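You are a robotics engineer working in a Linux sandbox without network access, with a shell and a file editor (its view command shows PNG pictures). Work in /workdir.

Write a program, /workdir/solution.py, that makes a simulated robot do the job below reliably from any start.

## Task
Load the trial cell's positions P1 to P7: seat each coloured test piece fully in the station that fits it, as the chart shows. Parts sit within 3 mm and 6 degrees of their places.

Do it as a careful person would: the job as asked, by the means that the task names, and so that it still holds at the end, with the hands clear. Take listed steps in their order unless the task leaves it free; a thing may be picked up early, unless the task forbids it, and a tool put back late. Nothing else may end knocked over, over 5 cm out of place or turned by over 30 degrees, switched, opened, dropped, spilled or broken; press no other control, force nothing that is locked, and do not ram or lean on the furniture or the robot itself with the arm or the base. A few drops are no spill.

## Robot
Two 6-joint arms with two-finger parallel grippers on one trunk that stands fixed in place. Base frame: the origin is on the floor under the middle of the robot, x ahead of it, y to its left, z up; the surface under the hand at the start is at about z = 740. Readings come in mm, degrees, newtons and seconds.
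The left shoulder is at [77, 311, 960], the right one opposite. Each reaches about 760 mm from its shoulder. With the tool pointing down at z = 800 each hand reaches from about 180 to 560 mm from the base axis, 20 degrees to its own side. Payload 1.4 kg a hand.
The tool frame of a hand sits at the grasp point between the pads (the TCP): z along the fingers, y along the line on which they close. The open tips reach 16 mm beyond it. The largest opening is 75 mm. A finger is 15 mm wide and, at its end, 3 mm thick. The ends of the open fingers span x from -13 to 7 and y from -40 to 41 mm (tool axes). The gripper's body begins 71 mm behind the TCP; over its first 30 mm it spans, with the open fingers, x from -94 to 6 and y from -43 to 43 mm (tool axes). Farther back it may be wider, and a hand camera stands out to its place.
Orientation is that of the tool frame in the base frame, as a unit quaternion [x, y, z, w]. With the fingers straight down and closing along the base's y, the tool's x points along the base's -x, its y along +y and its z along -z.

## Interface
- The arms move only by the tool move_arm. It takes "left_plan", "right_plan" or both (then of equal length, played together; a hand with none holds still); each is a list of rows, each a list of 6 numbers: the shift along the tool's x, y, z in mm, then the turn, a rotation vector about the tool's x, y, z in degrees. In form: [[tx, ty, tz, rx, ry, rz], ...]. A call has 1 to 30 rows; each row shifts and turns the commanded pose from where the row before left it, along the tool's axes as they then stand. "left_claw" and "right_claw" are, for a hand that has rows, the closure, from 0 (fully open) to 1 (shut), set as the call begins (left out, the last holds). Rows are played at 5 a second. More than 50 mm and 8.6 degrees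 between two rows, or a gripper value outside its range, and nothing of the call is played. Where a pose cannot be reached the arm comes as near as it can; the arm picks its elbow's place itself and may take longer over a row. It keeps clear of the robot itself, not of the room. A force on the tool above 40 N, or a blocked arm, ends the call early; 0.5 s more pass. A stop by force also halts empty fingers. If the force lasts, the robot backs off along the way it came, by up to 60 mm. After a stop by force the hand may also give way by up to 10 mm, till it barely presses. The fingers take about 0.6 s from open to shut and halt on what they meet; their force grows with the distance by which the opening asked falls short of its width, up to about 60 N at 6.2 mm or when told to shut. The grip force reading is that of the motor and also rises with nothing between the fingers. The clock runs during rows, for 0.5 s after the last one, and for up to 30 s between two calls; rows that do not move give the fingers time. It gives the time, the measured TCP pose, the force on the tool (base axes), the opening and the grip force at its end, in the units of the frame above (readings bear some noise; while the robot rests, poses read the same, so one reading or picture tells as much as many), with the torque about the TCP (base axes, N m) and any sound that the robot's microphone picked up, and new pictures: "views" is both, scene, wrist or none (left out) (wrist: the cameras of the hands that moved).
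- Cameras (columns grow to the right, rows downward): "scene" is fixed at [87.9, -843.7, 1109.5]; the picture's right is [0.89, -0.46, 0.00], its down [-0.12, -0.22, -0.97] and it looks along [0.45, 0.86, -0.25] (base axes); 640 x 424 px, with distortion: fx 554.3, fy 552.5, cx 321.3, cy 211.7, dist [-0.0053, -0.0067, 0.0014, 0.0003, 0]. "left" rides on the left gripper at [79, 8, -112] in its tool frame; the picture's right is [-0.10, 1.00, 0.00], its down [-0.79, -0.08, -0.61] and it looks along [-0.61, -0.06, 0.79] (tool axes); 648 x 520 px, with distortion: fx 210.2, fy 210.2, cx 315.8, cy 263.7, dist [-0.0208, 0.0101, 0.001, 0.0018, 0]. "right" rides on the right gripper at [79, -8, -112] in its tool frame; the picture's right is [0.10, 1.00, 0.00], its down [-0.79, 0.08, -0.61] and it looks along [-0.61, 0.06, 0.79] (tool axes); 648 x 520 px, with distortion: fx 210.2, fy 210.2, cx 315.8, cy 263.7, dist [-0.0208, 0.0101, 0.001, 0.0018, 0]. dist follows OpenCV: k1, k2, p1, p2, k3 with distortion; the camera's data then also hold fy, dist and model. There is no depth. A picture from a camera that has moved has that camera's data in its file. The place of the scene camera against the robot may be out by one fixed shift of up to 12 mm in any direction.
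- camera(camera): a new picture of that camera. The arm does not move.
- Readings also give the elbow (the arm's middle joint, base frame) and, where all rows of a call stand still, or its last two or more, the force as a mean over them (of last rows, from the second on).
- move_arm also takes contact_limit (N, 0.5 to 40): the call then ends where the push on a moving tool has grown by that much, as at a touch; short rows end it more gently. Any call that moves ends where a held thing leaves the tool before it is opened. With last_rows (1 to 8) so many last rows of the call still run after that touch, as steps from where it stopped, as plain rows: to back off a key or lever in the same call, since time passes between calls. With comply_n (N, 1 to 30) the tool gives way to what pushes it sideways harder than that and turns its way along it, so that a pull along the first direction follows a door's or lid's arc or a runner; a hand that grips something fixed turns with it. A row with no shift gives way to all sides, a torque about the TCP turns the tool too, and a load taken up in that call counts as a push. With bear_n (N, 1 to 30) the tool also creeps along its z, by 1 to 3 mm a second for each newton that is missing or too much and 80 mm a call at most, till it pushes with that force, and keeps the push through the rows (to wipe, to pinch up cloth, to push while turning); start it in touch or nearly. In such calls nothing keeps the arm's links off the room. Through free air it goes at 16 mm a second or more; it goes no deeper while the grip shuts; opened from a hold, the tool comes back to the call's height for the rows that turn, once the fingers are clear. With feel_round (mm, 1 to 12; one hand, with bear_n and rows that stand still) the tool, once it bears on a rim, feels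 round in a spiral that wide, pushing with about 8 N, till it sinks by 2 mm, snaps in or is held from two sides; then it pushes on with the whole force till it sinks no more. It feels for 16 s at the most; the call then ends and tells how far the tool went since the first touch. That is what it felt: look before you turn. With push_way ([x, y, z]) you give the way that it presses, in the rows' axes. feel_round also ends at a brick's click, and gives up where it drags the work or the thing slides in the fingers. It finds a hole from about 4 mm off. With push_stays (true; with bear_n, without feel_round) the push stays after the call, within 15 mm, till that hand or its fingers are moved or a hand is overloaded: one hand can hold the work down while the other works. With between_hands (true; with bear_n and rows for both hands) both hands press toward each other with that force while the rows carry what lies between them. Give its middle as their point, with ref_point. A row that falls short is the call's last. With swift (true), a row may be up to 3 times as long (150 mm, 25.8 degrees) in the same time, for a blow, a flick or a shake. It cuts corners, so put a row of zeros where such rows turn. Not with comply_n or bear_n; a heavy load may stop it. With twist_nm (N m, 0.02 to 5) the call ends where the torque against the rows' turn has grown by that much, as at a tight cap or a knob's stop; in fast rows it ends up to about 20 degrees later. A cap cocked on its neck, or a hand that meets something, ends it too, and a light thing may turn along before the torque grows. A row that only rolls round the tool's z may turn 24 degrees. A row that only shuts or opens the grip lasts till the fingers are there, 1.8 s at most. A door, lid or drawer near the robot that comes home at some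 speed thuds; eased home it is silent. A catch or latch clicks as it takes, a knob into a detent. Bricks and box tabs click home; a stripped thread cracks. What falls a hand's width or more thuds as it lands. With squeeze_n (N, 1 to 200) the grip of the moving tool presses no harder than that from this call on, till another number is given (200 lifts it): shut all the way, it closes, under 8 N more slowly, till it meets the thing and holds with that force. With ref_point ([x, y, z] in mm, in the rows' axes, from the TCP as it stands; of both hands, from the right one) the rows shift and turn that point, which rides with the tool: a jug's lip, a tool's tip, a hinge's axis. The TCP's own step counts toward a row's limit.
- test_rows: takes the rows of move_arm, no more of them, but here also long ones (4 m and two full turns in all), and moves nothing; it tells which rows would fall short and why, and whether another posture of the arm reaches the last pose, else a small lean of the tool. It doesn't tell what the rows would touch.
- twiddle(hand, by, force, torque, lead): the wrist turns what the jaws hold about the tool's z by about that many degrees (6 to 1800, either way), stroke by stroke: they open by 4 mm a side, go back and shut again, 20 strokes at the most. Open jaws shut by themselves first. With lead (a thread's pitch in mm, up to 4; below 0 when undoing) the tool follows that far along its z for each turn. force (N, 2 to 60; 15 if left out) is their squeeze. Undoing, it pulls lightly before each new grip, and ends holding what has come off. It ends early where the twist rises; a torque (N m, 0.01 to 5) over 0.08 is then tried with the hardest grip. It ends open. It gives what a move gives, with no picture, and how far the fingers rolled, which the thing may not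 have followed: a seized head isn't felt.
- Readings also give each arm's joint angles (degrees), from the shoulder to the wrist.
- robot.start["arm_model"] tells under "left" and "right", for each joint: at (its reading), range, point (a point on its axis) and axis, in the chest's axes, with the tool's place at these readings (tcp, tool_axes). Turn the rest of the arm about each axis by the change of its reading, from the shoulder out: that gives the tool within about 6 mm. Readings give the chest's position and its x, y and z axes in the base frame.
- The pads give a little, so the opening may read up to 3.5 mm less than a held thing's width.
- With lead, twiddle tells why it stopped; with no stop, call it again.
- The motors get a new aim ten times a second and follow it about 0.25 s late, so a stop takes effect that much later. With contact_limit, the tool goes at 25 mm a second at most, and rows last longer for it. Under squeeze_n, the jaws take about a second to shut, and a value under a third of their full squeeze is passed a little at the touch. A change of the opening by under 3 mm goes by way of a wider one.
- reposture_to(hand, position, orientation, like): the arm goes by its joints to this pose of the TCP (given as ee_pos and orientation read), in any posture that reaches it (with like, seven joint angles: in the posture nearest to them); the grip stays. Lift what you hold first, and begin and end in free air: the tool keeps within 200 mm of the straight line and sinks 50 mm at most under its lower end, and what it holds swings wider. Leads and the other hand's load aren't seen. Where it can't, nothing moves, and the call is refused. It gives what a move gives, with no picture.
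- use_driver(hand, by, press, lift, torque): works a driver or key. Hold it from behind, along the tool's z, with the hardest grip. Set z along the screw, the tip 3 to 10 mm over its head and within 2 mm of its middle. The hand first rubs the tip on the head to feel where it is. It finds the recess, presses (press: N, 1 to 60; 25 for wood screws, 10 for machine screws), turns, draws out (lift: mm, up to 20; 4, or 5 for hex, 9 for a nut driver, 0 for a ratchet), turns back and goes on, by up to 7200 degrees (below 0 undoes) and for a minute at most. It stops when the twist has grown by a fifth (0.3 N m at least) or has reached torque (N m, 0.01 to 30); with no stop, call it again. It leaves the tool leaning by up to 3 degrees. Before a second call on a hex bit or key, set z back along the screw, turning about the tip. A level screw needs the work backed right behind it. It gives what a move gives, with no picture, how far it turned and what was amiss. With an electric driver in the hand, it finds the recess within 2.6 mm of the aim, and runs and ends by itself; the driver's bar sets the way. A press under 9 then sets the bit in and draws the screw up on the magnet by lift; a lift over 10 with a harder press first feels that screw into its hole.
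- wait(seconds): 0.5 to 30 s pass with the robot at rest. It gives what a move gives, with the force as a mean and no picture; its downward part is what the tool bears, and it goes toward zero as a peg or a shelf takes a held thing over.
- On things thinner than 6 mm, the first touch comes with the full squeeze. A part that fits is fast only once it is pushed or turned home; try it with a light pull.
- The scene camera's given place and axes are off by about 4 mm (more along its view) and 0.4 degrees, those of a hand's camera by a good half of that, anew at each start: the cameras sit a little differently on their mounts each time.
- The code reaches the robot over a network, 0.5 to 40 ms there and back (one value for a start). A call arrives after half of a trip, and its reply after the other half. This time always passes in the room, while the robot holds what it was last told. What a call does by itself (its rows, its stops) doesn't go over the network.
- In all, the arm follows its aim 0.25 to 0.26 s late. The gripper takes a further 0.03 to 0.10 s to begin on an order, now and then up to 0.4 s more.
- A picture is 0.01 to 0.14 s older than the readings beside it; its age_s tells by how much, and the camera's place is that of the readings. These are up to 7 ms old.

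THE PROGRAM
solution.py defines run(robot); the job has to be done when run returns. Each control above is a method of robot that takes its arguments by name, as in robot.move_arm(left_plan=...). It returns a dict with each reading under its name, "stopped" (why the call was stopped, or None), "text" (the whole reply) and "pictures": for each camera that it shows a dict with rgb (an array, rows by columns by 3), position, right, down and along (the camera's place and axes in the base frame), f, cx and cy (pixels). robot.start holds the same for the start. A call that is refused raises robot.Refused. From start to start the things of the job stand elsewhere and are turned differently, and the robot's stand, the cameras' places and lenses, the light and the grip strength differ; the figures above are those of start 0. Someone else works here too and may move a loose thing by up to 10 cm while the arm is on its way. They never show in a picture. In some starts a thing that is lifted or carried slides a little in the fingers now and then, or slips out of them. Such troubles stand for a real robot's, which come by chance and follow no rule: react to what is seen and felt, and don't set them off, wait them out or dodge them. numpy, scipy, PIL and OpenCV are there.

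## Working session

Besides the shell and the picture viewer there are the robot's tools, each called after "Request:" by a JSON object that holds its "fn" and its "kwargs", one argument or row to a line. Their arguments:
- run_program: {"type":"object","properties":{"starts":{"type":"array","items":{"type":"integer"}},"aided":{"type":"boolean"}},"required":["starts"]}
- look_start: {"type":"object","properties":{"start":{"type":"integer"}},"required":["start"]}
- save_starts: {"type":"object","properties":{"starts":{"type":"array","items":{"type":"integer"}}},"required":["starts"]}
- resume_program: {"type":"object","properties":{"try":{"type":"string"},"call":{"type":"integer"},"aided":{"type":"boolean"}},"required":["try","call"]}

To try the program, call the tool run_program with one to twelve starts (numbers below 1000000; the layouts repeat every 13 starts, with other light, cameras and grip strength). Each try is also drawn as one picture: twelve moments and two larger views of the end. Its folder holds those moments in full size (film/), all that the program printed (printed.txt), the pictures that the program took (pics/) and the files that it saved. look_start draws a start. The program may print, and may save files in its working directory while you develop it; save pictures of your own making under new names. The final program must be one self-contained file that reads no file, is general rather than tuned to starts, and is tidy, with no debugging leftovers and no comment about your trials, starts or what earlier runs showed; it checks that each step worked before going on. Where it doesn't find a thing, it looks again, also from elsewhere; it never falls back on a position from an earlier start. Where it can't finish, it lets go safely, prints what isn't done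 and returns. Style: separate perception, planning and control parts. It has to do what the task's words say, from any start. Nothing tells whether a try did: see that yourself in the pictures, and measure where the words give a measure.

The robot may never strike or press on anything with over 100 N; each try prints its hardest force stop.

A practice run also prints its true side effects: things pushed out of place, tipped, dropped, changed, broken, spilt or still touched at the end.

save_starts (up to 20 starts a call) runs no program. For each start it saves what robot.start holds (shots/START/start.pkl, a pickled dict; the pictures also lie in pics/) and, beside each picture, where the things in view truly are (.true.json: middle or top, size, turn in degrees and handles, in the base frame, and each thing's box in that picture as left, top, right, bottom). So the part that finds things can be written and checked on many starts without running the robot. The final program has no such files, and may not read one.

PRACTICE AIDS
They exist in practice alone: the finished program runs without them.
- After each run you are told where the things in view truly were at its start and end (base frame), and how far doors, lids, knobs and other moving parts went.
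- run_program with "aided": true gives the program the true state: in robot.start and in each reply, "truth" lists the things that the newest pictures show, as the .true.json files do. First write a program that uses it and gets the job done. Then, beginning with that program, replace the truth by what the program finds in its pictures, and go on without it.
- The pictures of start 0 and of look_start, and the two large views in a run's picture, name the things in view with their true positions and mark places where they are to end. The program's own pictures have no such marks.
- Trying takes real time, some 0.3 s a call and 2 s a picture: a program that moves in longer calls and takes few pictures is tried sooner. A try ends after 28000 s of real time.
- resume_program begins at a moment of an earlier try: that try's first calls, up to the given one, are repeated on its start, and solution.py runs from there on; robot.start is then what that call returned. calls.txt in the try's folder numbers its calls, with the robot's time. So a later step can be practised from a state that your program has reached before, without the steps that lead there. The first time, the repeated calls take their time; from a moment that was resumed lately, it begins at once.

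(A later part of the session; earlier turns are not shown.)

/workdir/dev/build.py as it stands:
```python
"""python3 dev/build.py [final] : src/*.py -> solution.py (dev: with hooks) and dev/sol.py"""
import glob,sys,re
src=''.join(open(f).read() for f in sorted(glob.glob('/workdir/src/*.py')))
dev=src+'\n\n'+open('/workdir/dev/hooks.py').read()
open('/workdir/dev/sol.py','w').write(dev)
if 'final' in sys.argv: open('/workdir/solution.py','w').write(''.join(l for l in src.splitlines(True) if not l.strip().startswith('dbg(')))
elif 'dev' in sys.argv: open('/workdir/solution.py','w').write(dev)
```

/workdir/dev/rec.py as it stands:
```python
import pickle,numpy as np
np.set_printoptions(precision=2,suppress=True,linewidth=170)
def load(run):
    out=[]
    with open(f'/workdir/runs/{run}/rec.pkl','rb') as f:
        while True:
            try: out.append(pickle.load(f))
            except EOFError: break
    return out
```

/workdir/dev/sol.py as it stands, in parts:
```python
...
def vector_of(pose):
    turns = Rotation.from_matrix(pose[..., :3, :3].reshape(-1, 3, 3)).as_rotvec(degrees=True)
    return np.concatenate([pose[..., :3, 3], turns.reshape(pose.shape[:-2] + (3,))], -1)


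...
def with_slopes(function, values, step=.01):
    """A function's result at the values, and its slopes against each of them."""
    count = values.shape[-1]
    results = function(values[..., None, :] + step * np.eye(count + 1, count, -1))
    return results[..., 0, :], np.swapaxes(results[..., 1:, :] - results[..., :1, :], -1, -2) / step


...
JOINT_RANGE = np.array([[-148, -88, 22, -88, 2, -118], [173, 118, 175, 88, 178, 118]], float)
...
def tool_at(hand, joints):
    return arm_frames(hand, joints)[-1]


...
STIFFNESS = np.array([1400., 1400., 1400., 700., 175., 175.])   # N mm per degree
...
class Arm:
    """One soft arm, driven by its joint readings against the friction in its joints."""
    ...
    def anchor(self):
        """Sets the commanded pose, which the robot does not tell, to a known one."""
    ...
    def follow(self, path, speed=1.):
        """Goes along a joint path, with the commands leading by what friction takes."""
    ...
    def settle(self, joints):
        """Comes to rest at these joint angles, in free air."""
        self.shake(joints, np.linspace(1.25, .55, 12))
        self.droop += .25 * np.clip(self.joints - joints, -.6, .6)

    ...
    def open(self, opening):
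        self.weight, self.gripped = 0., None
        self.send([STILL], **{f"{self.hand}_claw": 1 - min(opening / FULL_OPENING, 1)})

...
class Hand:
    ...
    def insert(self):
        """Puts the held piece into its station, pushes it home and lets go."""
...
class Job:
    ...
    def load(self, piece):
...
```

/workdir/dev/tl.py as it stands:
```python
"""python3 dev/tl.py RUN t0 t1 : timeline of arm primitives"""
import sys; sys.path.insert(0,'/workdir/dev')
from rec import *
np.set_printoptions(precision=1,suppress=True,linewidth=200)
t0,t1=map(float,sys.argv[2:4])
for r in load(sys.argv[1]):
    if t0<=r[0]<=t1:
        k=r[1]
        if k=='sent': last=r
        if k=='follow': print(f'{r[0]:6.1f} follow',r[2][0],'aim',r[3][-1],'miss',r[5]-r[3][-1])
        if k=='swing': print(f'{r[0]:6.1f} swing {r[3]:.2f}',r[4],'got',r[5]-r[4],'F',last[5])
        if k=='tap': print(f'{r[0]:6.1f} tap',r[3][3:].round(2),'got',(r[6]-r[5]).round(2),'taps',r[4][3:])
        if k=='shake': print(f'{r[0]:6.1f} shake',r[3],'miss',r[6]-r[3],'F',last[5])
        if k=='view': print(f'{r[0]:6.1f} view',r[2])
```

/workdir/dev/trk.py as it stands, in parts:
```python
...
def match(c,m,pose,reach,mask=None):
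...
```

```bash
cd /workdir && OPENBLAS_NUM_THREADS=1 python3 dev/tl.py 015_start0 0 245 | grep -v " tap " | cut -c1-150; head -5 runs/015_start0/calls.txt | cut -c1-300
```

```text
   0.0 view 1
   0.0 view 2
   9.5 follow r aim [-33.   6.  93.  81.  90. -32.] miss [-0.1 -0.1 -0.3 -0.2  0.8  0. ]
  14.7 follow l aim [26.9 31.7 84.5 23.2 89.8  0. ] miss [ 0.2  0.2 -0.6  0.5 -0.7  0.2]
  15.4 view 3
  22.1 follow l aim [ 27.6  28.   74.3  65.2 105.8  52.2] miss [-0.2 -0.   0.1 -0.1 -0.1 -0. ]
  22.8 view 4
  31.0 follow l aim [ -9.   34.5  64.6  64.1  78.6 -34.2] miss [-0.2 -0.   0.   0.2 -0.2  0.1]
  31.7 view 5
  37.6 follow l aim [-33.   6.  93.  81.  90. -32.] miss [-0.3 -0.1 -0.3  0.1  0.1  0.1]
  42.7 follow r aim [25.5 30.5 85.4 20.1 88.9 -1.1] miss [ 0.1  0.  -0.5  0.4 -0.2  0. ]
  43.4 view 6
  49.0 follow r aim [ 27.1  27.9  73.2  63.4 104.6  52.3] miss [ 0.1  0.3 -0.5  0.4 -0.   0.1]
  49.7 view 7
  56.7 follow r aim [ -9.2  34.   64.2  62.1  77.2 -33.9] miss [-0.1  0.1 -0.4 -0.2 -0.  -0.1]
  57.4 view 8
  63.0 follow r aim [-33.   6.  93.  81.  90. -32.] miss [-0.2  0.2 -0.6  0.4 -0.1 -0. ]
  66.9 follow l aim [ -3.7  23.2 105.9  34.6  93.2  -1.4] miss [ 0.   0.3 -0.6  0.4  0.1 -0.1]
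  67.7 view 9
  73.0 follow l aim [ -1.7  54.9  60.1  29.7  81.  -16. ] miss [-0.1  0.1 -0.2  0.1  0.4  0.4]
  73.8 view 10
  77.7 follow l aim [-0.1 59.7 46.6 57.2 93.8  0.5] miss [ 0.1 -0.2  0.3 -0.7  0.2  0.1]
  78.7 view 11
  81.2 follow l aim [ 0.  61.5 49.1 53.3 96.1  6.8] miss [ 0.  -0.2  0.1 -0.5  0.3  0.2]
  81.2 view 12
  83.3 follow l aim [ 0.  62.7 53.5 47.4 96.1  6.9] miss [-0.  -0.1 -0.1 -0.1  0.1  0. ]
  84.6 swing 0.50 [ 0.  62.6 53.4 47.3 96.2  6.9] got [-0.   1.  -0.4  0.2  0.  -0. ] F [-7.4, -0.6, 1.3]
  86.8 swing -0.54 [-0.1 63.5 53.1 47.6 95.9  6.9] got [-0.  -0.2  0.  -0.1  0.  -0. ] F [4.1, -0.3, -2.0]
  88.4 swing -0.82 [-0.1 63.3 53.1 47.5 95.9  6.9] got [ 0.1 -0.3 -0.2  0.1  0.1  0. ] F [0.6, -0.4, -3.4]
  88.4 view 13
  92.3 follow l aim [-0.2 60.3 45.6 57.6 96.   6.9] miss [ 0.  -0.3  0.1  0.1  0.1  0. ]
  92.3 view 14
  95.0 follow l aim [15.8 58.2 45.9 59.9 92.6 -1.9] miss [ 0.3  0.2 -0.1  0.8 -0.2 -0. ]
  95.0 view 15
  97.3 follow l aim [15.8 61.5 44.5 58.1 92.2 -1.2] miss [-0.  -0.3 -0.2  0.2 -0.1  0.1]
 100.5 shake [15.8 61.4 44.5 58.1 92.1 -1.3] miss [-0.   0.   0.2  0.1  0.   0.1] F [0.4, -0.2, -3.0]
 100.5 view 16
 104.3 view 17
 106.5 swing 1.49 [15.9 61.4 44.9 57.9 92.5 -1.2] got [ 0.   0.8  0.   0.1 -0.   0. ] F [-0.4, 0.9, 1.1]
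 108.0 swing 0.94 [15.9 62.1 44.9 58.  92.5 -1.2] got [ 0.   0.6 -0.1  0.1 -0.   0. ] F [-2.6, 0.8, 0.1]
 110.7 shake [15.8 62.8 45.6 57.  92.1 -1.3] miss [-0.  -0.1 -0.1  0.1  0.2  0.1] F [1.8, -0.1, -1.3]
 113.4 shake [15.9 62.9 46.1 56.4 92.1 -1.3] miss [ 0.   0.5 -0.2 -0.2  0.2  0.2] F [-3.6, 0.0, -1.2]
 116.1 shake [15.9 63.2 47.1 55.  92.1 -1.3] miss [ 0.   0.   0.3 -0.3  0.2  0.1] F [0.1, 0.0, 2.0]
 116.1 view 18
 121.2 follow l aim [15.8 63.1 35.2 67.1 92.3 -1.3] miss [ 0.   1.1  1.4 -0.8  0.  -0. ]
 121.2 view 19
 127.3 follow l aim [-33.   6.  93.  81.  90. -32.] miss [-0.2 -0.1 -0.3  0.1 -0.2 -0.3]
 131.2 follow r aim [-15.9  38.3  79.3  39.   89.6   0.6] miss [ 0.1  0.1 -0.5  0.5 -0.4 -0. ]
 131.9 view 20
 135.9 follow r aim [ -1.5  10.  122.7  24.1  89.3   0.6] miss [ 0.2  0.2 -0.4  0.3 -0.2  0.3]
 136.6 view 21
 141.2 follow r aim [ -7.9  29.9 123.4 -36.5  81.9  -4.1] miss [ 0.1  0.1 -0.3  0.1  0.4  0.3]
 142.1 view 22
 144.3 follow r aim [ -7.8  33.5 122.9 -39.3  82.2  -4. ] miss [ 0.  -0.2  0.1  0.4  0.  -0. ]
 145.3 view 23
 147.6 follow r aim [ -7.3  39.6 123.4 -45.7  84.1  -2.9] miss [-0.1 -0.3 -0.3  0.3  0.  -0.1]
 150.0 swing 0.81 [ -7.5  39.1 123.1 -45.4  83.4  -3. ] got [-0.   0.7 -0.  -0.1  0.  -0.1] F [-1.6, -0.4, 2.9]
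 150.0 view 24
 153.6 follow r aim [ -7.4  29.4 122.2 -34.4  83.4  -3.1] miss [ 0.1  0.  -0.3  0.6  0.1  0.1]
 153.6 view 25
 165.0 follow r aim [35.9 69.9 30.6 16.1 94.   3.8] miss [-0.   1.8 -2.4  1.6 -0.   0.2]
 165.0 view 26
 167.7 follow r aim [35.8 69.3 36.8 10.  94.1  3.6] miss [-0.  -0.  -0.4  1.2 -0.1  0.1]
 171.4 shake [36.  69.2 36.8  9.9 94.2  3.7] miss [ 0.  -0.2  0.3  0.7 -0.2  0.1] F [-8.0, -5.4, -2.8]
 171.4 view 27
 173.6 follow r aim [35.9 72.1 30.8 13.5 94.2  3.9] miss [-0.   0.3 -1.3  1.2 -0.1 -0.1]
 177.2 shake [35.9 72.  30.6 13.4 94.2  3.9] miss [-0.   1.1 -1.7  1.7 -0.1  0. ] F [9.0, 6.3, -1.5]
 177.2 view 28
 181.3 shake [35.8 74.8 25.3 16.2 94.3  3.8] miss [ 0.  -1.   2.8 -1.3 -0.   0.1] F [-29.2, -20.3, -4.7]
 181.3 view 29
 183.4 swing 0.43 [35.8 73.9 28.1 14.9 94.3  3.8] got [ 0.   3.   1.8 -4.  -0.1  0.1] F [11.1, 7.3, -0.5]
 186.7 shake [36.  78.5 23.6 14.9 94.3  3.7] miss [-0.1 -2.9  6.7 -5.6 -0.   0.2] F [-3.9, -2.6, 1.3]
 190.0 shake [36.  78.4 23.5 15.1 94.3  3.7] miss [ 0.  -1.9  5.5 -4.9 -0.   0.2] F [-1.0, -0.1, 1.8]
 190.0 view 30
 195.1 follow r aim [35.9 73.  23.  19.5 94.4  3.9] miss [  0.   -5.9  18.9 -12.3   0.    0. ]
 195.1 view 31
 202.9 follow r aim [-33.   6.  93.  81.  90. -32.] miss [-1.4 -0.7  6.  -5.2  0.4 -1.4]
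 208.7 follow l aim [ 21.7  56.3  44.3  54.2 101.6  14.8] miss [-0.4 -0.1  0.5 -0.9 -0.  -0.9]
 209.6 view 32
 216.1 follow l aim [-33.   6.  93.  81.  90. -32.] miss [-0.1  0.5 -0.4 -0.6  0.3  0. ]
 220.6 follow r aim [-16.   38.   94.2   9.6  88.6  -1.1] miss [-1.   2.1  2.9 -4.9 -0.1 -1.5]
 221.6 view 33
 223.9 follow r aim [-17.5  40.2  94.2   8.1  84.   -7.9] miss [-0.9  1.2  3.  -4.9 -0.2 -0.8]
 237.3 swing -5.73 [-21.8  44.3 101.3  -4.1  76.8  -7.9] got [-0.5 -3.   1.3 -3.7 -0.8 -0.3] F [6.4, -3.4, -2.9]
 244.0 follow r aim [-24.8  38.1 101.9  -6.8  71.   -8.2] miss [-0.3  0.6 -0.4  0.   0.1 -0. ]
1 0.8 s reposture_to
2 1.5 s reposture_to
3 9.5 s move_arm
4 14.7 s move_arm
5 15.4 s move_arm
```

```bash
cd /workdir && export OPENBLAS_NUM_THREADS=1 && python3 - <<'E'
import pickle
s=pickle.load(open('shots/0/start.pkl','rb'))
print([j['range'] for j in s['arm_model']['left']['joints']] if 'joints' in s['arm_model']['left'] else s['arm_model']['left'])
print(s['text'][:1500])
E
cat > dev/exp_reach.py <<'E'

def run(robot):
    a=Arm(robot,'right');b=Arm(robot,'left')
    def show(tag,q): print(tag,'aim',q,'miss',a.joints-q,'F',a.reply['right_wrist_force'],'|',[l for l in a.reply['text'].splitlines() if not re.match(r'(left_|right_|t:|chest)',l)],{k:v for k,v in a.reply.items() if not re.match(r'(left_|right_|t$|chest|text|truth)',k)})
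    base=np.array([-20,55,60,10,90,0.])
    a.follow(np.linspace(a.joints,base,20));show('go',base)
    JOINT_RANGE[0,2]=10
    for j3 in (45,40,35,30,27,24,21,18,15):
        q=base+[0,(60-j3)*.3,j3-60,(60-j3)*.7,0,0]
        try:
            a.follow(np.linspace(a.joints,q,10));show('out',q)
            a.settle(q);show('settle',q)
            a.follow(np.linspace(a.joints,base,10));a.settle(base);show('   back',base)
        except Mishap as m:
            print(m);a.anchor()
import re
E
python3 dev/build.py && cat dev/sol.py dev/exp_reach.py > solution.py
```

```text
{'at': [-31.89, 6.08, 0.0, 92.85, 81.0, 90.54, -31.09], 'range': [[-148.0, 173.0], [-88.0, 118.0], [0.0, 0.0], [2.0, 175.0], [-88.0, 88.0], [2.0, 178.0], [-118.0, 118.0]], 'point': [[60.0, 300.0, -40.9], [77.0, 310.5, 0.0], [77.0, 310.5, 0.0], [100.7, 325.3, 262.5], [314.1, 458.1, 283.8], [347.7, 479.0, 209.8], [314.0, 458.5, 174.5]], 'axis': [[0.0, 0.0, -1.0], [-0.5283, 0.849, 0.0], [0.0, 0.0, 0.0], [-0.5283, 0.849, 0.0], [-0.5283, 0.849, 0.0], [0.849, 0.5283, 0.0012], [0.004, -0.0087, 1.0]], 'slides': [False, False, False, False, False, False, False], 'tcp': [269.5, 459.0, 43.7], 'tool_axes': [[-0.9999, -0.014, 0.0039], [-0.0139, 0.9999, 0.0088], [-0.004, 0.0087, -1.0]]}
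t: 0.0
left_ee_pos: [269.8, 458.7, 1003.7]
left_orientation: [-0.007, 1.0, 0.004, -0.002]
left_wrist_force: [0.4, -0.2, 0.2]
left_moment: [0.04, 0.0, -0.01]
left_gripper_width: 75.0
left_grasp_force: 0.1
left_joint angles: [-31.9, 6.1, 0.0, 92.9, 81.0, 90.5, -31.1]
left_elbow: [100.9, 322.7, 1224.0]
right_ee_pos: [303.4, -132.7, 1005.2]
right_orientation: [-0.008, 1.0, 0.007, -0.002]
right_wrist_force: [0.5, 0.0, 0.2]
right_moment: [0.02, -0.01, 0.03]
right_gripper_width: 75.0
right_grasp_force: 0.0
right_joint angles: [29.9, 13.5, 0.0, 83.7, 82.6, 89.2, 29.0]
right_elbow: [130.1, -258.6, 1220.0]
chest position: [0.0, 0.0, 960.0]
chest axes: [[1.0, -0.0004, 0.0], [0.0004, 1.0, 0.0], [0.0, 0.0, 1.0]]
```

Request:
{"fn": "run_program", "kwargs": {
  "starts": [1],
  "aided": true
}}

```text
start 1: the program ran to its end; ended at 117 s after 39 calls; force stops 0; side effects: none; picture: runs/016_start1/film.png
truly, at the start (base frame, mm): round slug middle [557.0, 193.0, 767.0], turned 4.0 degrees; square block middle [725.0, -440.0, 767.0], turned 15.0 degrees; hollow bush middle [423.0, -309.0, 762.0], turned 12.0 degrees; hexagon plug middle [452.0, 394.0, 768.0], turned 165.0 degrees; short shaft middle [476.0, 228.0, 755.0], turned -179.0 degrees; flat key middle [777.0, 229.0, 764.0], turned -72.0 degrees; two-hole link middle [488.0, -116.0, 751.0], turned -76.0 degrees
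truly, at the end (base frame, mm): round slug middle [557.0, 193.0, 767.0], turned 4.0 degrees; square block middle [725.0, -440.0, 767.0], turned 15.0 degrees; hollow bush middle [423.0, -309.0, 762.0], turned 12.0 degrees; hexagon plug middle [452.0, 394.0, 768.0], turned 165.0 degrees; short shaft middle [476.0, 228.0, 755.0], turned -179.0 degrees; flat key middle [777.0, 229.0, 764.0], turned -72.0 degrees; two-hole link middle [488.0, -116.0, 751.0], turned -76.0 degrees; position chart middle [918.0, -149.0, 873.0], turned -83.0 degrees
, -120.0], 'pictures': {}}
out aim [-20.   66.7  21.   37.3  90.    0. ] miss [ 0.1 -0.2  0.7 -0.8  0.2 -0. ] F [-8.1, 1.5, -0.7] | ["right joints allow a turn about the tool's z of: [120.0, -120.0]"] {'stopped': None, "right joints allow a turn about the tool's z of": [120.0, -120.0], 'pictures': {}}
settle aim [-20.   66.7  21.   37.3  90.    0. ] miss [ 0.   0.4  0.6 -0.   0.   0. ] F [-3.3, 0.6, -0.8] | ["right joints allow a turn about the tool's z of: [120.0, -120.0]"] {'stopped': None, "right joints allow a turn about the tool's z of": [120.0, -120.0], 'pictures': {}}
   back aim [-20.  55.  60.  10.  90.   0.] miss [ 0.  -0.3  0.7 -0.2  0.   0.1] F [0.0, -1.3, -0.9] | ["right joints allow a turn about the tool's z of: [120.0, -120.0]"] {'stopped': None, "right joints allow a turn about the tool's z of": [120.0, -120.0], 'pictures': {}}
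out aim [-20.   67.6  18.   39.4  90.    0. ] miss [ 0.1 -0.4  0.8 -1.2  0.1  0.1] F [-4.4, 1.8, -0.3] | ["right joints allow a turn about the tool's z of: [30.0, -30.0]"] {'stopped': None, "right joints allow a turn about the tool's z of": [30.0, -30.0], 'pictures': {}}
settle aim [-20.   67.6  18.   39.4  90.    0. ] miss [ 0.1 -0.6  1.6 -0.8  0.1  0.1] F [-5.3, 2.3, -2.1] | ["right joints allow a turn about the tool's z of: [30.0, -30.0]"] {'stopped': None, "right joints allow a turn about the tool's z of": [30.0, -30.0], 'pictures': {}}
   back aim [-20.  55.  60.  10.  90.   0.] miss [ 0.1 -0.2  0.  -0.1  0.1 -0. ] F [-2.4, 0.4, -1.1] | ["right joints allow a turn about the tool's z of: [120.0, -120.0]"] {'stopped': None, "right joints allow a turn about the tool's z of": [120.0, -120.0], 'pictures': {}}
out aim [-20.   68.5  15.   41.5  90.    0. ] miss [ 0.1 -2.4  6.  -3.6  0.2  0. ] F [-5.7, 1.8, -1.6] | ["right joints allow a turn about the tool's z of: [120.0, -120.0]"] {'stopped': None, "right joints allow a turn about the tool's z of": [120.0, -120.0], 'pictures': {}}
settle aim [-20.   68.5  15.   41.5  90.    0. ] miss [-0.  -2.1  4.7 -2.7 -0.1 -0. ] F [1.3, 0.6, -0.7] | ["right joints allow a turn about the tool's z of: [30.0, -30.0]"] {'stopped': None, "right joints allow a turn about the tool's z of": [30.0, -30.0], 'pictures': {}}
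   back aim [-20.  55.  60.  10.  90.   0.] miss [ 0.   0.3 -0.4  0.3  0.   0.1] F [2.7, -0.8, 0.2] | ["right joints allow a turn about the tool's z of: [120.0, -120.0]"] {'stopped': None, "right joints allow a turn about the tool's z of": [120.0, -120.0], 'pictures': {}}
```

```bash
cd /workdir && cut -c1-150 runs/016_start1/printed.txt | sed 's/| \[.*allow a turn/ /' ; OPENBLAS_NUM_THREADS=1 python3 - <<'E'
import sys; sys.path.insert(0,'dev')
from rec import *
np.set_printoptions(precision=1,suppress=True,linewidth=200)
for r in load('015_start0'):
    if 150<r[0]<204 and r[1]=='sent': print(r[0],r[2],r[3],'cmd',r[4],'F',r[5],r[6])
E
```

```text
go aim [-20.  55.  60.  10.  90.   0.] miss [ 0.1  0.3 -0.9  0.9 -0.2 -0.1] F [-9.1, 2.3, 0.6]   about the tool's z of: [1
out aim [-20.   59.5  45.   20.5  90.    0. ] miss [-0.1  0.3 -0.7  0.2  0.  -0.1] F [-12.3, 3.8, -0.6]   about the tool's
settle aim [-20.   59.5  45.   20.5  90.    0. ] miss [ 0.  -0.2 -0.3  0.   0.   0.1] F [-1.9, 0.1, 0.6]   about the tool'
   back aim [-20.  55.  60.  10.  90.   0.] miss [-0.   0.3 -0.2  0.2  0.1 -0. ] F [2.8, -1.1, 0.4]   about the tool's z o
out aim [-20.  61.  40.  24.  90.   0.] miss [ 0.1  0.1 -0.2 -0.2  0.1  0.1] F [-11.2, 3.7, -2.7]   about the tool's z of:
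settle aim [-20.  61.  40.  24.  90.   0.] miss [ 0.  -0.1 -0.1 -0.3 -0.1 -0. ] F [6.8, -2.6, 0.4]   about the tool's z of
   back aim [-20.  55.  60.  10.  90.   0.] miss [ 0.   0.2  0.1 -0.  -0.1  0. ] F [-2.1, 0.7, -0.9]   about the tool's z 
out aim [-20.   62.5  35.   27.5  90.    0. ] miss [-0.   1.4 -2.   1.4  0.   0. ] F [0.7, -0.5, 0.5]   about the tool's z
settle aim [-20.   62.5  35.   27.5  90.    0. ] miss [-0.1  0.6 -0.4  0.4 -0.  -0. ] F [-3.3, 1.6, -0.6]   about the tool
   back aim [-20.  55.  60.  10.  90.   0.] miss [ 0.  -0.1  0.1  0.1  0.1 -0.1] F [-2.2, 0.0, -0.9]   about the tool's z 
out aim [-20.  64.  30.  31.  90.   0.] miss [ 0.1  0.4 -0.9  0.1  0.1 -0. ] F [-11.1, 4.5, -1.7]   about the tool's z of:
settle aim [-20.  64.  30.  31.  90.   0.] miss [0.  1.2 0.1 0.4 0.2 0. ] F [8.7, -3.2, -0.1]   about the tool's z of: [12
   back aim [-20.  55.  60.  10.  90.   0.] miss [-0.  -0.  -0.3  0.2 -0.1  0.1] F [3.8, -1.7, -0.2]   about the tool's z 
out aim [-20.   64.9  27.   33.1  90.    0. ] miss [-0.   0.3 -0.7 -0.2  0.   0.1] F [-9.3, 2.9, -1.0]   about the tool's 
settle aim [-20.   64.9  27.   33.1  90.    0. ] miss [-0.1  0.2 -0.4 -0.  -0.2 -0.1] F [-4.5, 2.1, -1.5]   about the tool
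   back aim [-20.  55.  60.  10.  90.   0.] miss [-0.  -0.1 -0.4  0.1 -0.1  0.1] F [3.2, -1.0, -0.5]   about the tool's z 
out aim [-20.   65.8  24.   35.2  90.    0. ] miss [ 0.1  0.1 -0.5 -0.3  0.   0.1] F [-6.7, 3.4, -0.3]   about the tool's 
settle aim [-20.   65.8  24.   35.2  90.    0. ] miss [ 0.   0.6 -0.8  0.5  0.  -0. ] F [-4.3, 1.8, -1.3]   about the tool
   back aim [-20.  55.  60.  10.  90.   0.] miss [ 0.  -0.4  0.2  0.   0.1 -0.1] F [-0.4, 0.6, -1.0]   about the tool's z 
out aim [-20.   66.7  21.   37.3  90.    0. ] miss [ 0.1 -0.2  0.7 -0.8  0.2 -0. ] F [-8.1, 1.5, -0.7]   about the tool's 
settle aim [-20.   66.7  21.   37.3  90.    0. ] miss [ 0.   0.4  0.6 -0.   0.   0. ] F [-3.3, 0.6, -0.8]   about the tool
   back aim [-20.  55.  60.  10.  90.   0.] miss [ 0.  -0.3  0.7 -0.2  0.   0.1] F [0.0, -1.3, -0.9]   about the tool's z 
out aim [-20.   67.6  18.   39.4  90.    0. ] miss [ 0.1 -0.4  0.8 -1.2  0.1  0.1] F [-4.4, 1.8, -0.3]   about the tool's 
settle aim [-20.   67.6  18.   39.4  90.    0. ] miss [ 0.1 -0.6  1.6 -0.8  0.1  0.1] F [-5.3, 2.3, -2.1]   about the tool
   back aim [-20.  55.  60.  10.  90.   0.] miss [ 0.1 -0.2  0.  -0.1  0.1 -0. ] F [-2.4, 0.4, -1.1]   about the tool's z 
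out aim [-20.   68.5  15.   41.5  90.    0. ] miss [ 0.1 -2.4  6.  -3.6  0.2  0. ] F [-5.7, 1.8, -1.6]   about the tool's 
settle aim [-20.   68.5  15.   41.5  90.    0. ] miss [-0.  -2.1  4.7 -2.7 -0.1 -0. ] F [1.3, 0.6, -0.7]   about the tool'
   back aim [-20.  55.  60.  10.  90.   0.] miss [ 0.   0.3 -0.4  0.3  0.   0.1] F [2.7, -0.8, 0.2]   about the tool's z o
151.1 right [ -7.5  39.8 123.1 -45.6  83.4  -3.1] cmd [ -7.5  41.1 122.8 -45.4  83.4  -3. ] F [-1.7, 0.7, 3.4] [0.01, 0.05, 0.05]
153.6 right [ -7.3  29.4 121.9 -33.9  83.5  -3. ] cmd [ -7.4  27.  120.5 -33.9  83.4  -3. ] F [-0.3, -0.8, -6.1] [0.04, -0.07, 0.0]
160.7 right [23.2 21.2 71.6 76.3 91.8  1.7] cmd [36.4 71.2 28.5 14.6 94.8  4.6] F [-6.3, -3.8, -3.8] [0.01, 0.07, 0.08]
165.0 right [35.9 71.7 28.2 17.7 94.   4. ] cmd [36.4 71.2 28.5 14.6 94.8  4.6] F [0.3, -0.3, -0.3] [-0.09, 0.07, 0.1]
167.7 right [35.8 69.3 36.4 11.2 94.   3.8] cmd [35.8 65.9 37.3  8.6 94.5  3.2] F [12.0, 8.4, -1.4] [0.0, 0.08, -0.01]
171.4 right [36.  69.  37.1 10.6 94.   3.8] cmd [36.  68.2 36.   9.4 94.2  3.7] F [-8.0, -5.4, -2.8] [0.03, -0.08, -0.01]
173.6 right [35.8 72.5 29.5 14.7 94.1  3.8] cmd [35.7 73.5 28.5 14.  94.8  4.1] F [-11.7, -7.8, -1.0] [0.06, -0.08, 0.1]
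177.2 right [35.8 73.2 28.9 15.1 94.1  3.9] cmd [35.9 71.1 29.7 12.8 94.3  3.9] F [9.0, 6.3, -1.5] [-0.07, 0.09, 0.0]
181.3 right [35.8 73.9 28.1 14.9 94.3  3.8] cmd [35.8 73.7 24.5 15.5 94.4  3.7] F [-29.2, -20.3, -4.7] [0.07, -0.06, -0.03]
183.4 right [35.8 76.8 29.9 10.9 94.2  3.9] cmd [35.8 75.7 27.2 14.3 94.4  3.8] F [11.1, 7.3, -0.5] [-0.02, 0.08, 0.01]
186.7 right [35.9 75.5 30.3  9.3 94.3  3.9] cmd [36.  78.5 23.3 14.8 94.4  3.7] F [-3.9, -2.6, 1.3] [0.03, -0.02, -0.04]
190.0 right [36.  76.5 29.  10.2 94.3  3.9] cmd [36.  78.9 23.5 15.3 94.4  3.7] F [-1.0, -0.1, 1.8] [-0.01, 0.01, -0.03]
191.2 right [36.  75.8 30.3  9.3 94.4  3.9] cmd [36.  76.3 28.6 10.  94.4  3.9] F [4.9, 4.7, 5.7] [-0.19, 0.34, 0.01]
192.5 right [35.9 75.  31.6  8.8 94.4  3.9] cmd [36.  76.3 28.6 10.  94.4  3.9] F [-4.5, -4.1, -0.8] [0.02, 0.0, -0.02]
195.1 right [35.9 67.1 41.9  7.1 94.4  3.9] cmd [35.9 73.5 21.4 20.2 94.4  3.8] F [-6.5, -5.0, -0.7] [0.05, -0.07, 0.01]
201.8 right [-32.5   6.4  97.9  73.4  90.7 -31.9] cmd [-33.4   4.9  93.4  81.8  89.3 -32.8] F [3.2, -2.7, 1.1] [-0.09, -0.05, -0.06]
202.9 right [-34.4   5.3  99.   75.8  90.4 -33.4] cmd [-33.4   4.9  93.4  81.8  89.3 -32.8] F [4.9, -2.4, 1.4] [-0.11, -0.02, -0.08]
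```

```bash
cd /workdir && awk '$2>170 && $2<196' runs/015_start0/calls.txt; cat > solution.py <<'E'
import numpy as np
def run(robot):
    print(robot.start['text'])
    for k in range(2):
        r=robot.move_arm(right_plan=[[0,0,0,0,0,0]]*3)
        print(r['text'])
    r=robot.test_rows(right_plan=[[0,0,0,0,0,0],[0,0,2,0,0,0],[0,0,2,0,0,0],[0,0,2,0,0,0],[0,0,2,0,0,0]]);print(r['text'])
E
```

```text
88 171.4 s move_arm
89 171.4 s camera
90 173.6 s move_arm
91 177.2 s move_arm
92 177.2 s camera
93 181.3 s move_arm
94 181.3 s camera
95 183.4 s move_arm
96 186.7 s move_arm
97 190.0 s move_arm
98 190.0 s camera
99 191.2 s move_arm
100 192.5 s move_arm
101 195.1 s move_arm
102 195.1 s camera
```

Request:
{"fn": "resume_program", "kwargs": {
  "try": "015_start0",
  "call": 93,
  "aided": true
}}

```text
start 0: the program ran to its end; ended at 183 s after 3 calls; force stops 1, the hardest at 40 N; side effects: trial block is still touched; picture: runs/017_start0/film.png
truly, at the start (base frame, mm): round slug middle [585.0, 316.0, 767.0], turned -40.0 degrees; square block middle [574.0, -347.0, 767.0], turned -90.0 degrees; hollow bush middle [561.0, -435.0, 762.0], turned 65.0 degrees; hexagon plug middle [382.0, 240.0, 768.0], turned -179.0 degrees; short shaft middle [471.0, 339.0, 755.0], turned 146.0 degrees; flat key middle [709.0, 290.0, 764.0], turned -170.0 degrees; two-hole link middle [435.0, -307.0, 751.0], turned -2.0 degrees
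truly, at the end (base frame, mm): round slug middle [561.0, 165.0, 787.0], turned -64.0 degrees; square block middle [653.0, 104.0, 855.0], turned -60.0 degrees; hollow bush middle [561.0, -435.0, 762.0], turned 65.0 degrees; hexagon plug middle [382.0, 240.0, 768.0], turned -179.0 degrees; short shaft middle [471.0, 339.0, 755.0], turned 146.0 degrees; flat key middle [709.0, 290.0, 764.0], turned -170.0 degrees; two-hole link middle [435.0, -307.0, 751.0], turned -2.0 degrees; position chart middle [885.0, -79.0, 873.0], turned -93.0 degrees
[-33.5, 5.4, 0.0, 93.3, 81.2, 89.7, -32.5]
left_elbow: [98.3, 325.3, 1220.3]
right_ee_pos: [649.9, 113.1, 893.4]
right_orientation: [-0.215, 0.824, 0.147, 0.503]
right_wrist_force: [-28.8, -21.2, -4.2]
right_moment: [0.07, -0.09, 0.0]
right_gripper_width: 27.5
right_grasp_force: 60.3
right_joint angles: [35.8, 73.9, 0.0, 28.1, 14.9, 94.3, 3.8]
right_elbow: [281.1, -138.8, 1032.3]
right joints allow a turn about the tool's z of: [110.0, -120.0]
chest position: [0.0, 0.0, 960.0]
chest axes: [[1.0, 0.0, 0.0], [0.0, 1.0, 0.0], [0.0, 0.0, 1.0]]
t: 181.9
left_ee_pos: [264.0, 461.9, 1004.4]
left_orientation: [-0.008, 1.0, -0.002, 0.001]
left_wrist_force: [0.7, 0.3, -0.2]
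left_mean force: [1.82, 1.22, 0.15]
left_moment: [0.0, 0.03, -0.03]
left_gripper_width: 58.3
left_grasp_force: 0.0
left_joint angles: [-33.4, 5.5, 0.0, 93.3, 81.2, 89.7, -32.5]
left_elbow: [98.3, 325.3, 1220.3]
right_ee_pos: [648.0, 111.9, 880.2]
right_orientation: [-0.218, 0.831, 0.143, 0.492]
right_wrist_force: [5.4, 3.9, 0.6]
right_mean force: [-31.52, -22.63, -4.49]
right_moment: [-0.09, 0.14, 0.01]
right_gripper_width: 27.5
right_grasp_force: 59.6
right_joint angles: [35.8, 75.3, 0.0, 27.0, 16.1, 94.3, 3.9]
right_elbow: [281.6, -139.1, 1026.0]
right joints allow a turn about the tool's z of: [110.0, -120.0]
chest position: [0.0, 0.0, 960.0]
chest axes: [[1.0, 0.0, 0.0], [0.0, 1.0, 0.0], [0.0, 0.0, 1.0]]
stops so far: 1, the hardest at 40 N
stopped in row 1 (right hand): the force on the tool passed its limit at 40 N (the readings are from after the stop); the commanded pose is now the measured one
t: 183.0
left_ee_pos: [264.0, 462.0, 1004.4]
left_orientation: [-0.008, 1.0, -0.002, 0.001]
left_wrist_force: [-0.7, 0.2, 0.9]
left_mean force: [0.35, -0.09, 0.07]
left_moment: [0.0, -0.01, -0.02]
left_gripper_width: 58.3
left_grasp_force: 0.1
left_joint angles: [-33.4, 5.5, 0.0, 93.3, 81.2, 89.7, -32.5]
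left_elbow: [98.3, 325.3, 1220.3]
right_ee_pos: [649.7, 113.2, 882.3]
right_orientation: [-0.217, 0.828, 0.145, 0.497]
right_wrist_force: [8.5, 5.0, 0.5]
right_mean force: [9.26, 6.54, -0.56]
right_moment: [-0.07, 0.16, -0.01]
right_gripper_width: 27.5
right_grasp_force: 59.8
right_joint angles: [35.8, 75.5, 0.0, 26.7, 15.5, 94.3, 3.9]
right_elbow: [284.7, -138.0, 1025.1]
right joints allow a turn about the tool's z of: [110.0, -120.0]
chest position: [-0.1, 0.0, 960.0]
chest axes: [[1.0, 0.0, 0.0001], [0.0, 1.0, 0.0], [-0.0001, 0.0, 1.0]]
stops so far: 1, the hardest at 40 N
every row is in reach
```

View /workdir/runs/017_start0/film.png

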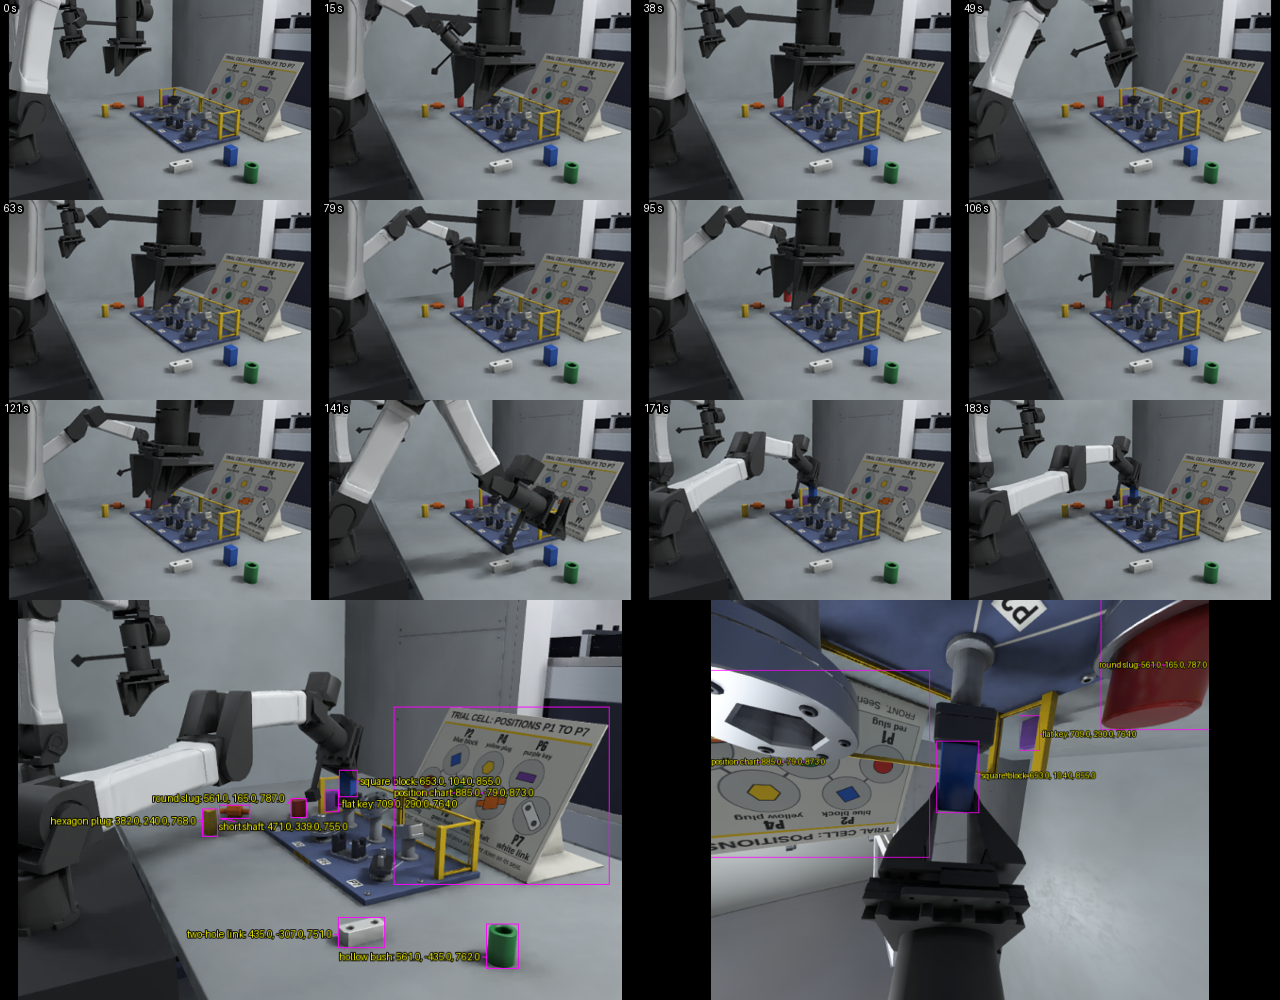

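```bash
cd /workdir && awk '$1>=150 && $1<=196' runs/015_start0/log.txt | cut -c1-200; ls runs/017_start0 runs/017_start0/film
```

```text
 150.0 v24 r q0.70 n686 [ 0.2 -1.4 -0.4 -0.1  0.1  0.1] 
 150.0   track blue block 0.91 [  15.8 -345.1   16.4   -0.1    0.3    0.1] T[574.0, -347.0, 767.0] y-90.0 t0
 150.0   pick blue block h0 [ 0.  -0.7  1.7  0.2  0.3 -0.9]
 151.1 GRIP blue block 27.4 want 28 at [14.1  0.8 14.4]
 153.6 v25 r q0.75 n827 [ 1.4  1.4 -0.3  0.4  0.3 -0. ] 
 153.6   held q0.79 chg [-0.   0.2 -0.4  0.   0.1  0. ]  [  15.1 -346.    67.9] T[574.0, -347.0, 820.0] y-90.0 t0
 165.0 v26 r q0.35 n739 [-7.6 -0.3  8.8 -0.6  2.7  0.5] UNREG
 165.0   held q0.72 chg [ 0.3  0.1  0.7 -0.1 -0.2  0.1]  [ 97.5 108.2 122. ] T[647.0, 101.0, 872.0] y-60.0 t2
 171.4 v27 r q0.82 n708 [-0.6  2.   6.3  0.1 -0.3  0.1] 
 171.4   held q0.71 chg [-0.2  0.3  0.9 -0.1 -0.2  0.2]  [ 88.6 107.3 105.4] T[649.0, 106.0, 860.0] y-59.0 t3
 171.4   line_up [-8.8  1.4  4.5 -0.   0.4  0.4] F [-8.0, -5.4, -2.8]
 177.2 v28 r q0.81 n708 [-0.2 -1.1  8.8  0.6 -0.3  0.1] 
 177.2   held q0.76 chg [-1.1  0.4  2.  -0.1 -0.1  0.3] SLID [ 90.9 107.9 104.1] T[649.0, 106.0, 856.0] y-60.0 t2
 177.2   line_up [-6.4  0.8  3.1  0.2  0.7  0.2] F [9.0, 6.3, -1.5]
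 181.3 v29 r q0.81 n697 [ 2.5 -0.  12.2  0.3 -0.1  0.1] 
 181.3   held q0.74 chg [-0.6  0.  -0.5 -0.   0.   0.1]  [ 90.9 103.9 103. ] T[649.0, 101.0, 855.0] y-60.0 t1
 181.3   line_up [-8.  -2.7  2.1  0.1  0.3 -0.2] F [-29.2, -20.3, -4.7]
 183.4   lowered [ -8.9  -2.2 -34.9   0.2   0.9  -0.1] F [11.1, 7.3, -0.5]
 186.7   pressed [-0.2 -0.6  5.2  0.4 -2.  -0.1] F [-3.9, -2.6, 1.3]
 190.0   pressed [-0.7  0.6 -0.3  0.4 -1.4 -0. ] F [-1.0, -0.1, 1.8]
 190.0 v30 r q0.74 n676 [ 3.4 -1.9  6.7  0.7  0.1  0.2] 
 190.0   held q0.69 chg [-0.6  0.1 -0.4 -0.   0.   0. ]  [ 99.1 111.5  85.6] T[658.0, 109.0, 837.0] y-60.0 t2
 190.0   inside [ 4.  -0.   1.7  0.2 -1.6 -0.2] F [-1.0, -0.1, 1.8]
 195.1 v31 r q0.75 n770 [ 2.5  1.6  1.3  0.2 -0.1  0.1] 
 195.1   STATION blue block q0.56 n50 [ 0.1 -0.   0.2  0.5  0.2 -0.1] T[658.0, 110.0, 837.0] y-60.0 t0
runs/017_start0:
calls.txt
film
film.png
printed.txt
solution.py

runs/017_start0/film:
00_0s.png
01_15s.png
02_38s.png
03_49s.png
04_63s.png
05_79s.png
06_95s.png
07_106s.png
08_121s.png
09_141s.png
10_171s.png
11_183s.png
```

```bash
cd /workdir && cat > dev/a15.py <<'E'
import sys; sys.path.insert(0,'/workdir/dev')
from rec import *; from sol import *
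np.set_printoptions(precision=2,suppress=True,linewidth=200)
def jac(hand,q):
    T=tool_at(hand,q)
    def f(tr):
        P=tool_at(hand,tr);v=vector_of(P@inv(T));v[...,:3]=P[...,:3,3];return v
    s=with_slopes(f,q)[1];s[:3]=np.degrees(s[:3]);return s   # mm/rad ; rad/rad
for run in sys.argv[1:]:
    R=[r for r in load(run) if r[1]=='sent']
    out=[]
    for t,_,h,q,c,F,M,w,op in R:
        tau=np.r_[F,1000*np.array(M)]@jac(h,q)
        out.append(np.r_[t,h=='left',q[2],w,(q-c),tau/STIFFNESS])
    A=np.array(out);res=A[:,4:10]-A[:,10:16]
    print(run,len(A),'slope',[round(np.polyfit(A[:,4+j],A[:,10+j],1)[0],2) for j in range(6)])
    print('  med',np.median(res,0),'mad',1.48*np.median(np.abs(res-np.median(res,0)),0),'p99',np.percentile(np.abs(res-np.median(res,0)),99,0))
    bad=np.flatnonzero(np.abs(res).max(1)>1.3)
    for k in bad[:12]: print('    ',A[k,:4],res[k])
    print('  bad',len(bad))
E
OPENBLAS_NUM_THREADS=1 python3 dev/a15.py 014_start5 014_start7 015_start6 015_start2 015_start0
```

```text
Traceback (most recent call last):
  File "/workdir/dev/a15.py", line 15, in <module>
    A=np.array(out);res=A[:,4:10]-A[:,10:16]
                        ~^^^^^^^^
IndexError: too many indices for array: array is 1-dimensional, but 2 were indexed
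```

```bash
cd /workdir && OPENBLAS_NUM_THREADS=1 python3 dev/a15.py 015_start6 015_start2 015_start4 015_start0
```

```text
015_start6 301 slope [np.float64(0.16), np.float64(0.23), np.float64(0.46), np.float64(0.15), np.float64(-0.31), np.float64(0.37)]
  med [-0.05 -0.2  -0.6  -0.12 -0.07 -0.07] mad [0.29 0.91 0.69 1.4  0.88 0.41] p99 [1.38 3.3  2.53 5.07 4.8  1.98]
     [ 5.7   0.   92.91  0.  ] [-0.2  -1.06 -0.02 -2.19 -1.1  -0.53]
     [10.7   1.   78.38  0.  ] [-0.42 -1.87 -0.41 -0.9  -0.54 -0.48]
     [11.4   1.   78.34  0.  ] [-0.58 -2.31 -0.81 -1.24 -0.05 -0.54]
     [18.8  1.  64.   0. ] [-0.23 -1.14  0.21 -2.66 -2.03  0.13]
     [19.5  1.  64.   0. ] [-0.32 -1.26  0.08 -2.79 -1.71  0.25]
     [27.6   1.   82.91  0.  ] [0.3  2.23 0.42 3.37 1.19 1.25]
     [28.4   1.   82.92  0.  ] [0.48 1.94 0.15 3.15 0.4  1.19]
     [33.8   1.   92.81  0.  ] [ 0.15  1.34  0.58  0.73  0.36 -0.04]
     [39.    0.   78.11  0.  ] [ 0.29 -1.75 -0.76 -0.91 -1.78  0.22]
     [39.7  0.  78.1  0. ] [-0.35 -1.63 -0.63 -0.96 -0.52 -0.29]
     [53.7  0.  56.6  0. ] [ 0.04 -1.95 -0.59 -1.99  1.88 -0.46]
     [54.4   0.   56.59  0.  ] [ 0.26 -2.17 -0.86 -2.35  1.18 -0.86]
  bad 180
015_start2 391 slope [np.float64(0.42), np.float64(0.21), np.float64(0.39), np.float64(-0.16), np.float64(0.16), np.float64(0.51)]
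  med [-0.02 -0.22 -0.83 -0.07 -0.16 -0.11] mad [0.28 1.04 1.   1.89 0.79 0.39] p99 [0.77 3.87 3.33 5.84 2.63 1.46]
     [ 7.1  0.  93.4  0. ] [ 0.23 -1.48  0.35 -2.23 -0.29 -0.53]
     [12.8   1.   77.21  0.  ] [-0.38 -1.49 -0.15 -1.05  0.62 -0.29]
     [19.1  1.  71.9  0. ] [-0.01  0.91  0.69 -1.15 -1.58 -0.36]
     [28.4   1.   70.57  0.  ] [-0.08 -1.88 -0.28 -2.6   1.92 -1.06]
     [29.1  1.  70.2  0. ] [ 0.02 -1.84 -0.84 -2.64  1.15 -1.28]
     [35.    1.   92.61  0.  ] [ 0.17  1.6   0.05  1.   -1.04  0.13]
     [39.4   0.   85.12  0.  ] [-0.2  -1.83 -0.35 -1.58  0.04 -0.38]
     [40.1   0.   85.11  0.  ] [-0.09 -1.7  -0.04 -1.12 -0.3  -0.45]
     [45.9  0.  90.7  0. ] [ 0.23  1.65  0.27  1.23  0.01 -1.82]
     [46.6   0.   90.71  0.  ] [ 0.34  1.76  0.3   1.11 -0.56 -1.53]
     [54.    0.   71.61  0.  ] [-0.13 -2.3  -1.09 -3.56  1.67 -1.  ]
     [54.7   0.   71.61  0.  ] [ 0.23 -2.39 -0.88 -3.04  0.66 -0.4 ]
  bad 271
015_start4 226 slope [np.float64(0.02), np.float64(0.15), np.float64(0.25), np.float64(-0.07), np.float64(0.09), np.float64(0.03)]
  med [-0.01 -0.28  0.14 -0.1   0.08 -0.02] mad [0.2  0.79 0.56 0.95 0.82 0.38] p99 [2.49 3.15 3.67 5.02 4.76 7.13]
     [ 6.8  0.  92.9  0. ] [-0.15 -1.22  0.02 -1.56 -0.82 -0.62]
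     [13.1   1.   41.41  0.  ] [-0.68 -1.99 -0.42 -1.55  4.08 -1.35]
     [13.8   1.   41.37  0.  ] [-0.68 -2.34 -0.74 -1.85  4.11 -1.45]
     [19.7  1.  57.2  0. ] [-0.38  2.68  1.35  2.16 -0.28 -1.34]
     [20.5   1.   57.23  0.  ] [-0.32  2.67  1.28  1.89 -0.61 -0.96]
     [27.2  1.  49.5  0. ] [-0.54 -2.46 -0.92 -3.21  4.57 -2.02]
     [27.9  1.  49.5  0. ] [-0.82 -2.67 -1.07 -3.3   4.93 -1.89]
     [36.9  1.  92.4  0. ] [ 0.44  1.67  0.04  1.18 -0.76  0.41]
     [ 40.8    0.   125.62   0.  ] [ 0.29  1.37  0.12  2.24 -0.61 -0.27]
     [ 41.5    0.   125.64   0.  ] [ 0.21  1.39  0.29  2.42 -0.38 -0.31]
     [ 47.4    0.   110.31   0.  ] [ 0.37 -1.14  0.14 -1.56 -0.22  0.12]
     [ 48.1    0.   110.29   0.  ] [ 0.24 -0.98  0.07 -1.89  0.28  0.05]
  bad 83
015_start0 261 slope [np.float64(-0.28), np.float64(0.09), np.float64(-0.16), np.float64(0.47), np.float64(-0.07), np.float64(-0.36)]
  med [-0.33  0.87 -0.74 -0.83  0.25 -0.51] mad [0.64 1.41 1.93 1.8  1.19 0.92] p99 [ 32.86  73.07 118.01  34.73  73.6  105.48]
     [ 9.5   0.   92.68  0.  ] [0.06 1.29 0.19 2.12 1.19 0.79]
     [14.7  1.  83.9  0. ] [-0.34 -1.82 -0.81 -0.89 -0.06 -0.54]
     [15.4  1.  83.9  0. ] [-0.42 -1.87 -0.82 -0.89  0.27 -0.53]
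     [22.1  1.  74.4  0. ] [ 0.08  0.88  0.76 -1.09 -1.82 -0.67]
     [22.8   1.   74.39  0.  ] [-0.    0.61  0.6  -1.07 -1.6  -0.54]
     [31.    1.   64.62  0.  ] [-0.21 -1.92 -0.3  -1.99  1.74 -0.92]
     [31.7   1.   64.59  0.  ] [ 0.01 -2.27 -0.62 -2.16  1.21 -1.05]
     [37.6   1.   92.72  0.  ] [-0.06  1.45  0.23  0.5  -0.25 -0.13]
     [42.7   0.   84.88  0.  ] [-0.35 -1.99 -0.81 -1.14  0.3  -0.51]
     [43.4   0.   84.89  0.  ] [-0.42 -1.99 -0.76 -1.18  0.4  -0.54]
     [49.7   0.   72.68  0.  ] [-0.03  0.81 -0.11 -0.6  -1.33 -0.  ]
     [56.7   0.   63.78  0.  ] [ 0.14 -1.87 -0.66 -1.83  1.23 -1.13]
  bad 212
```

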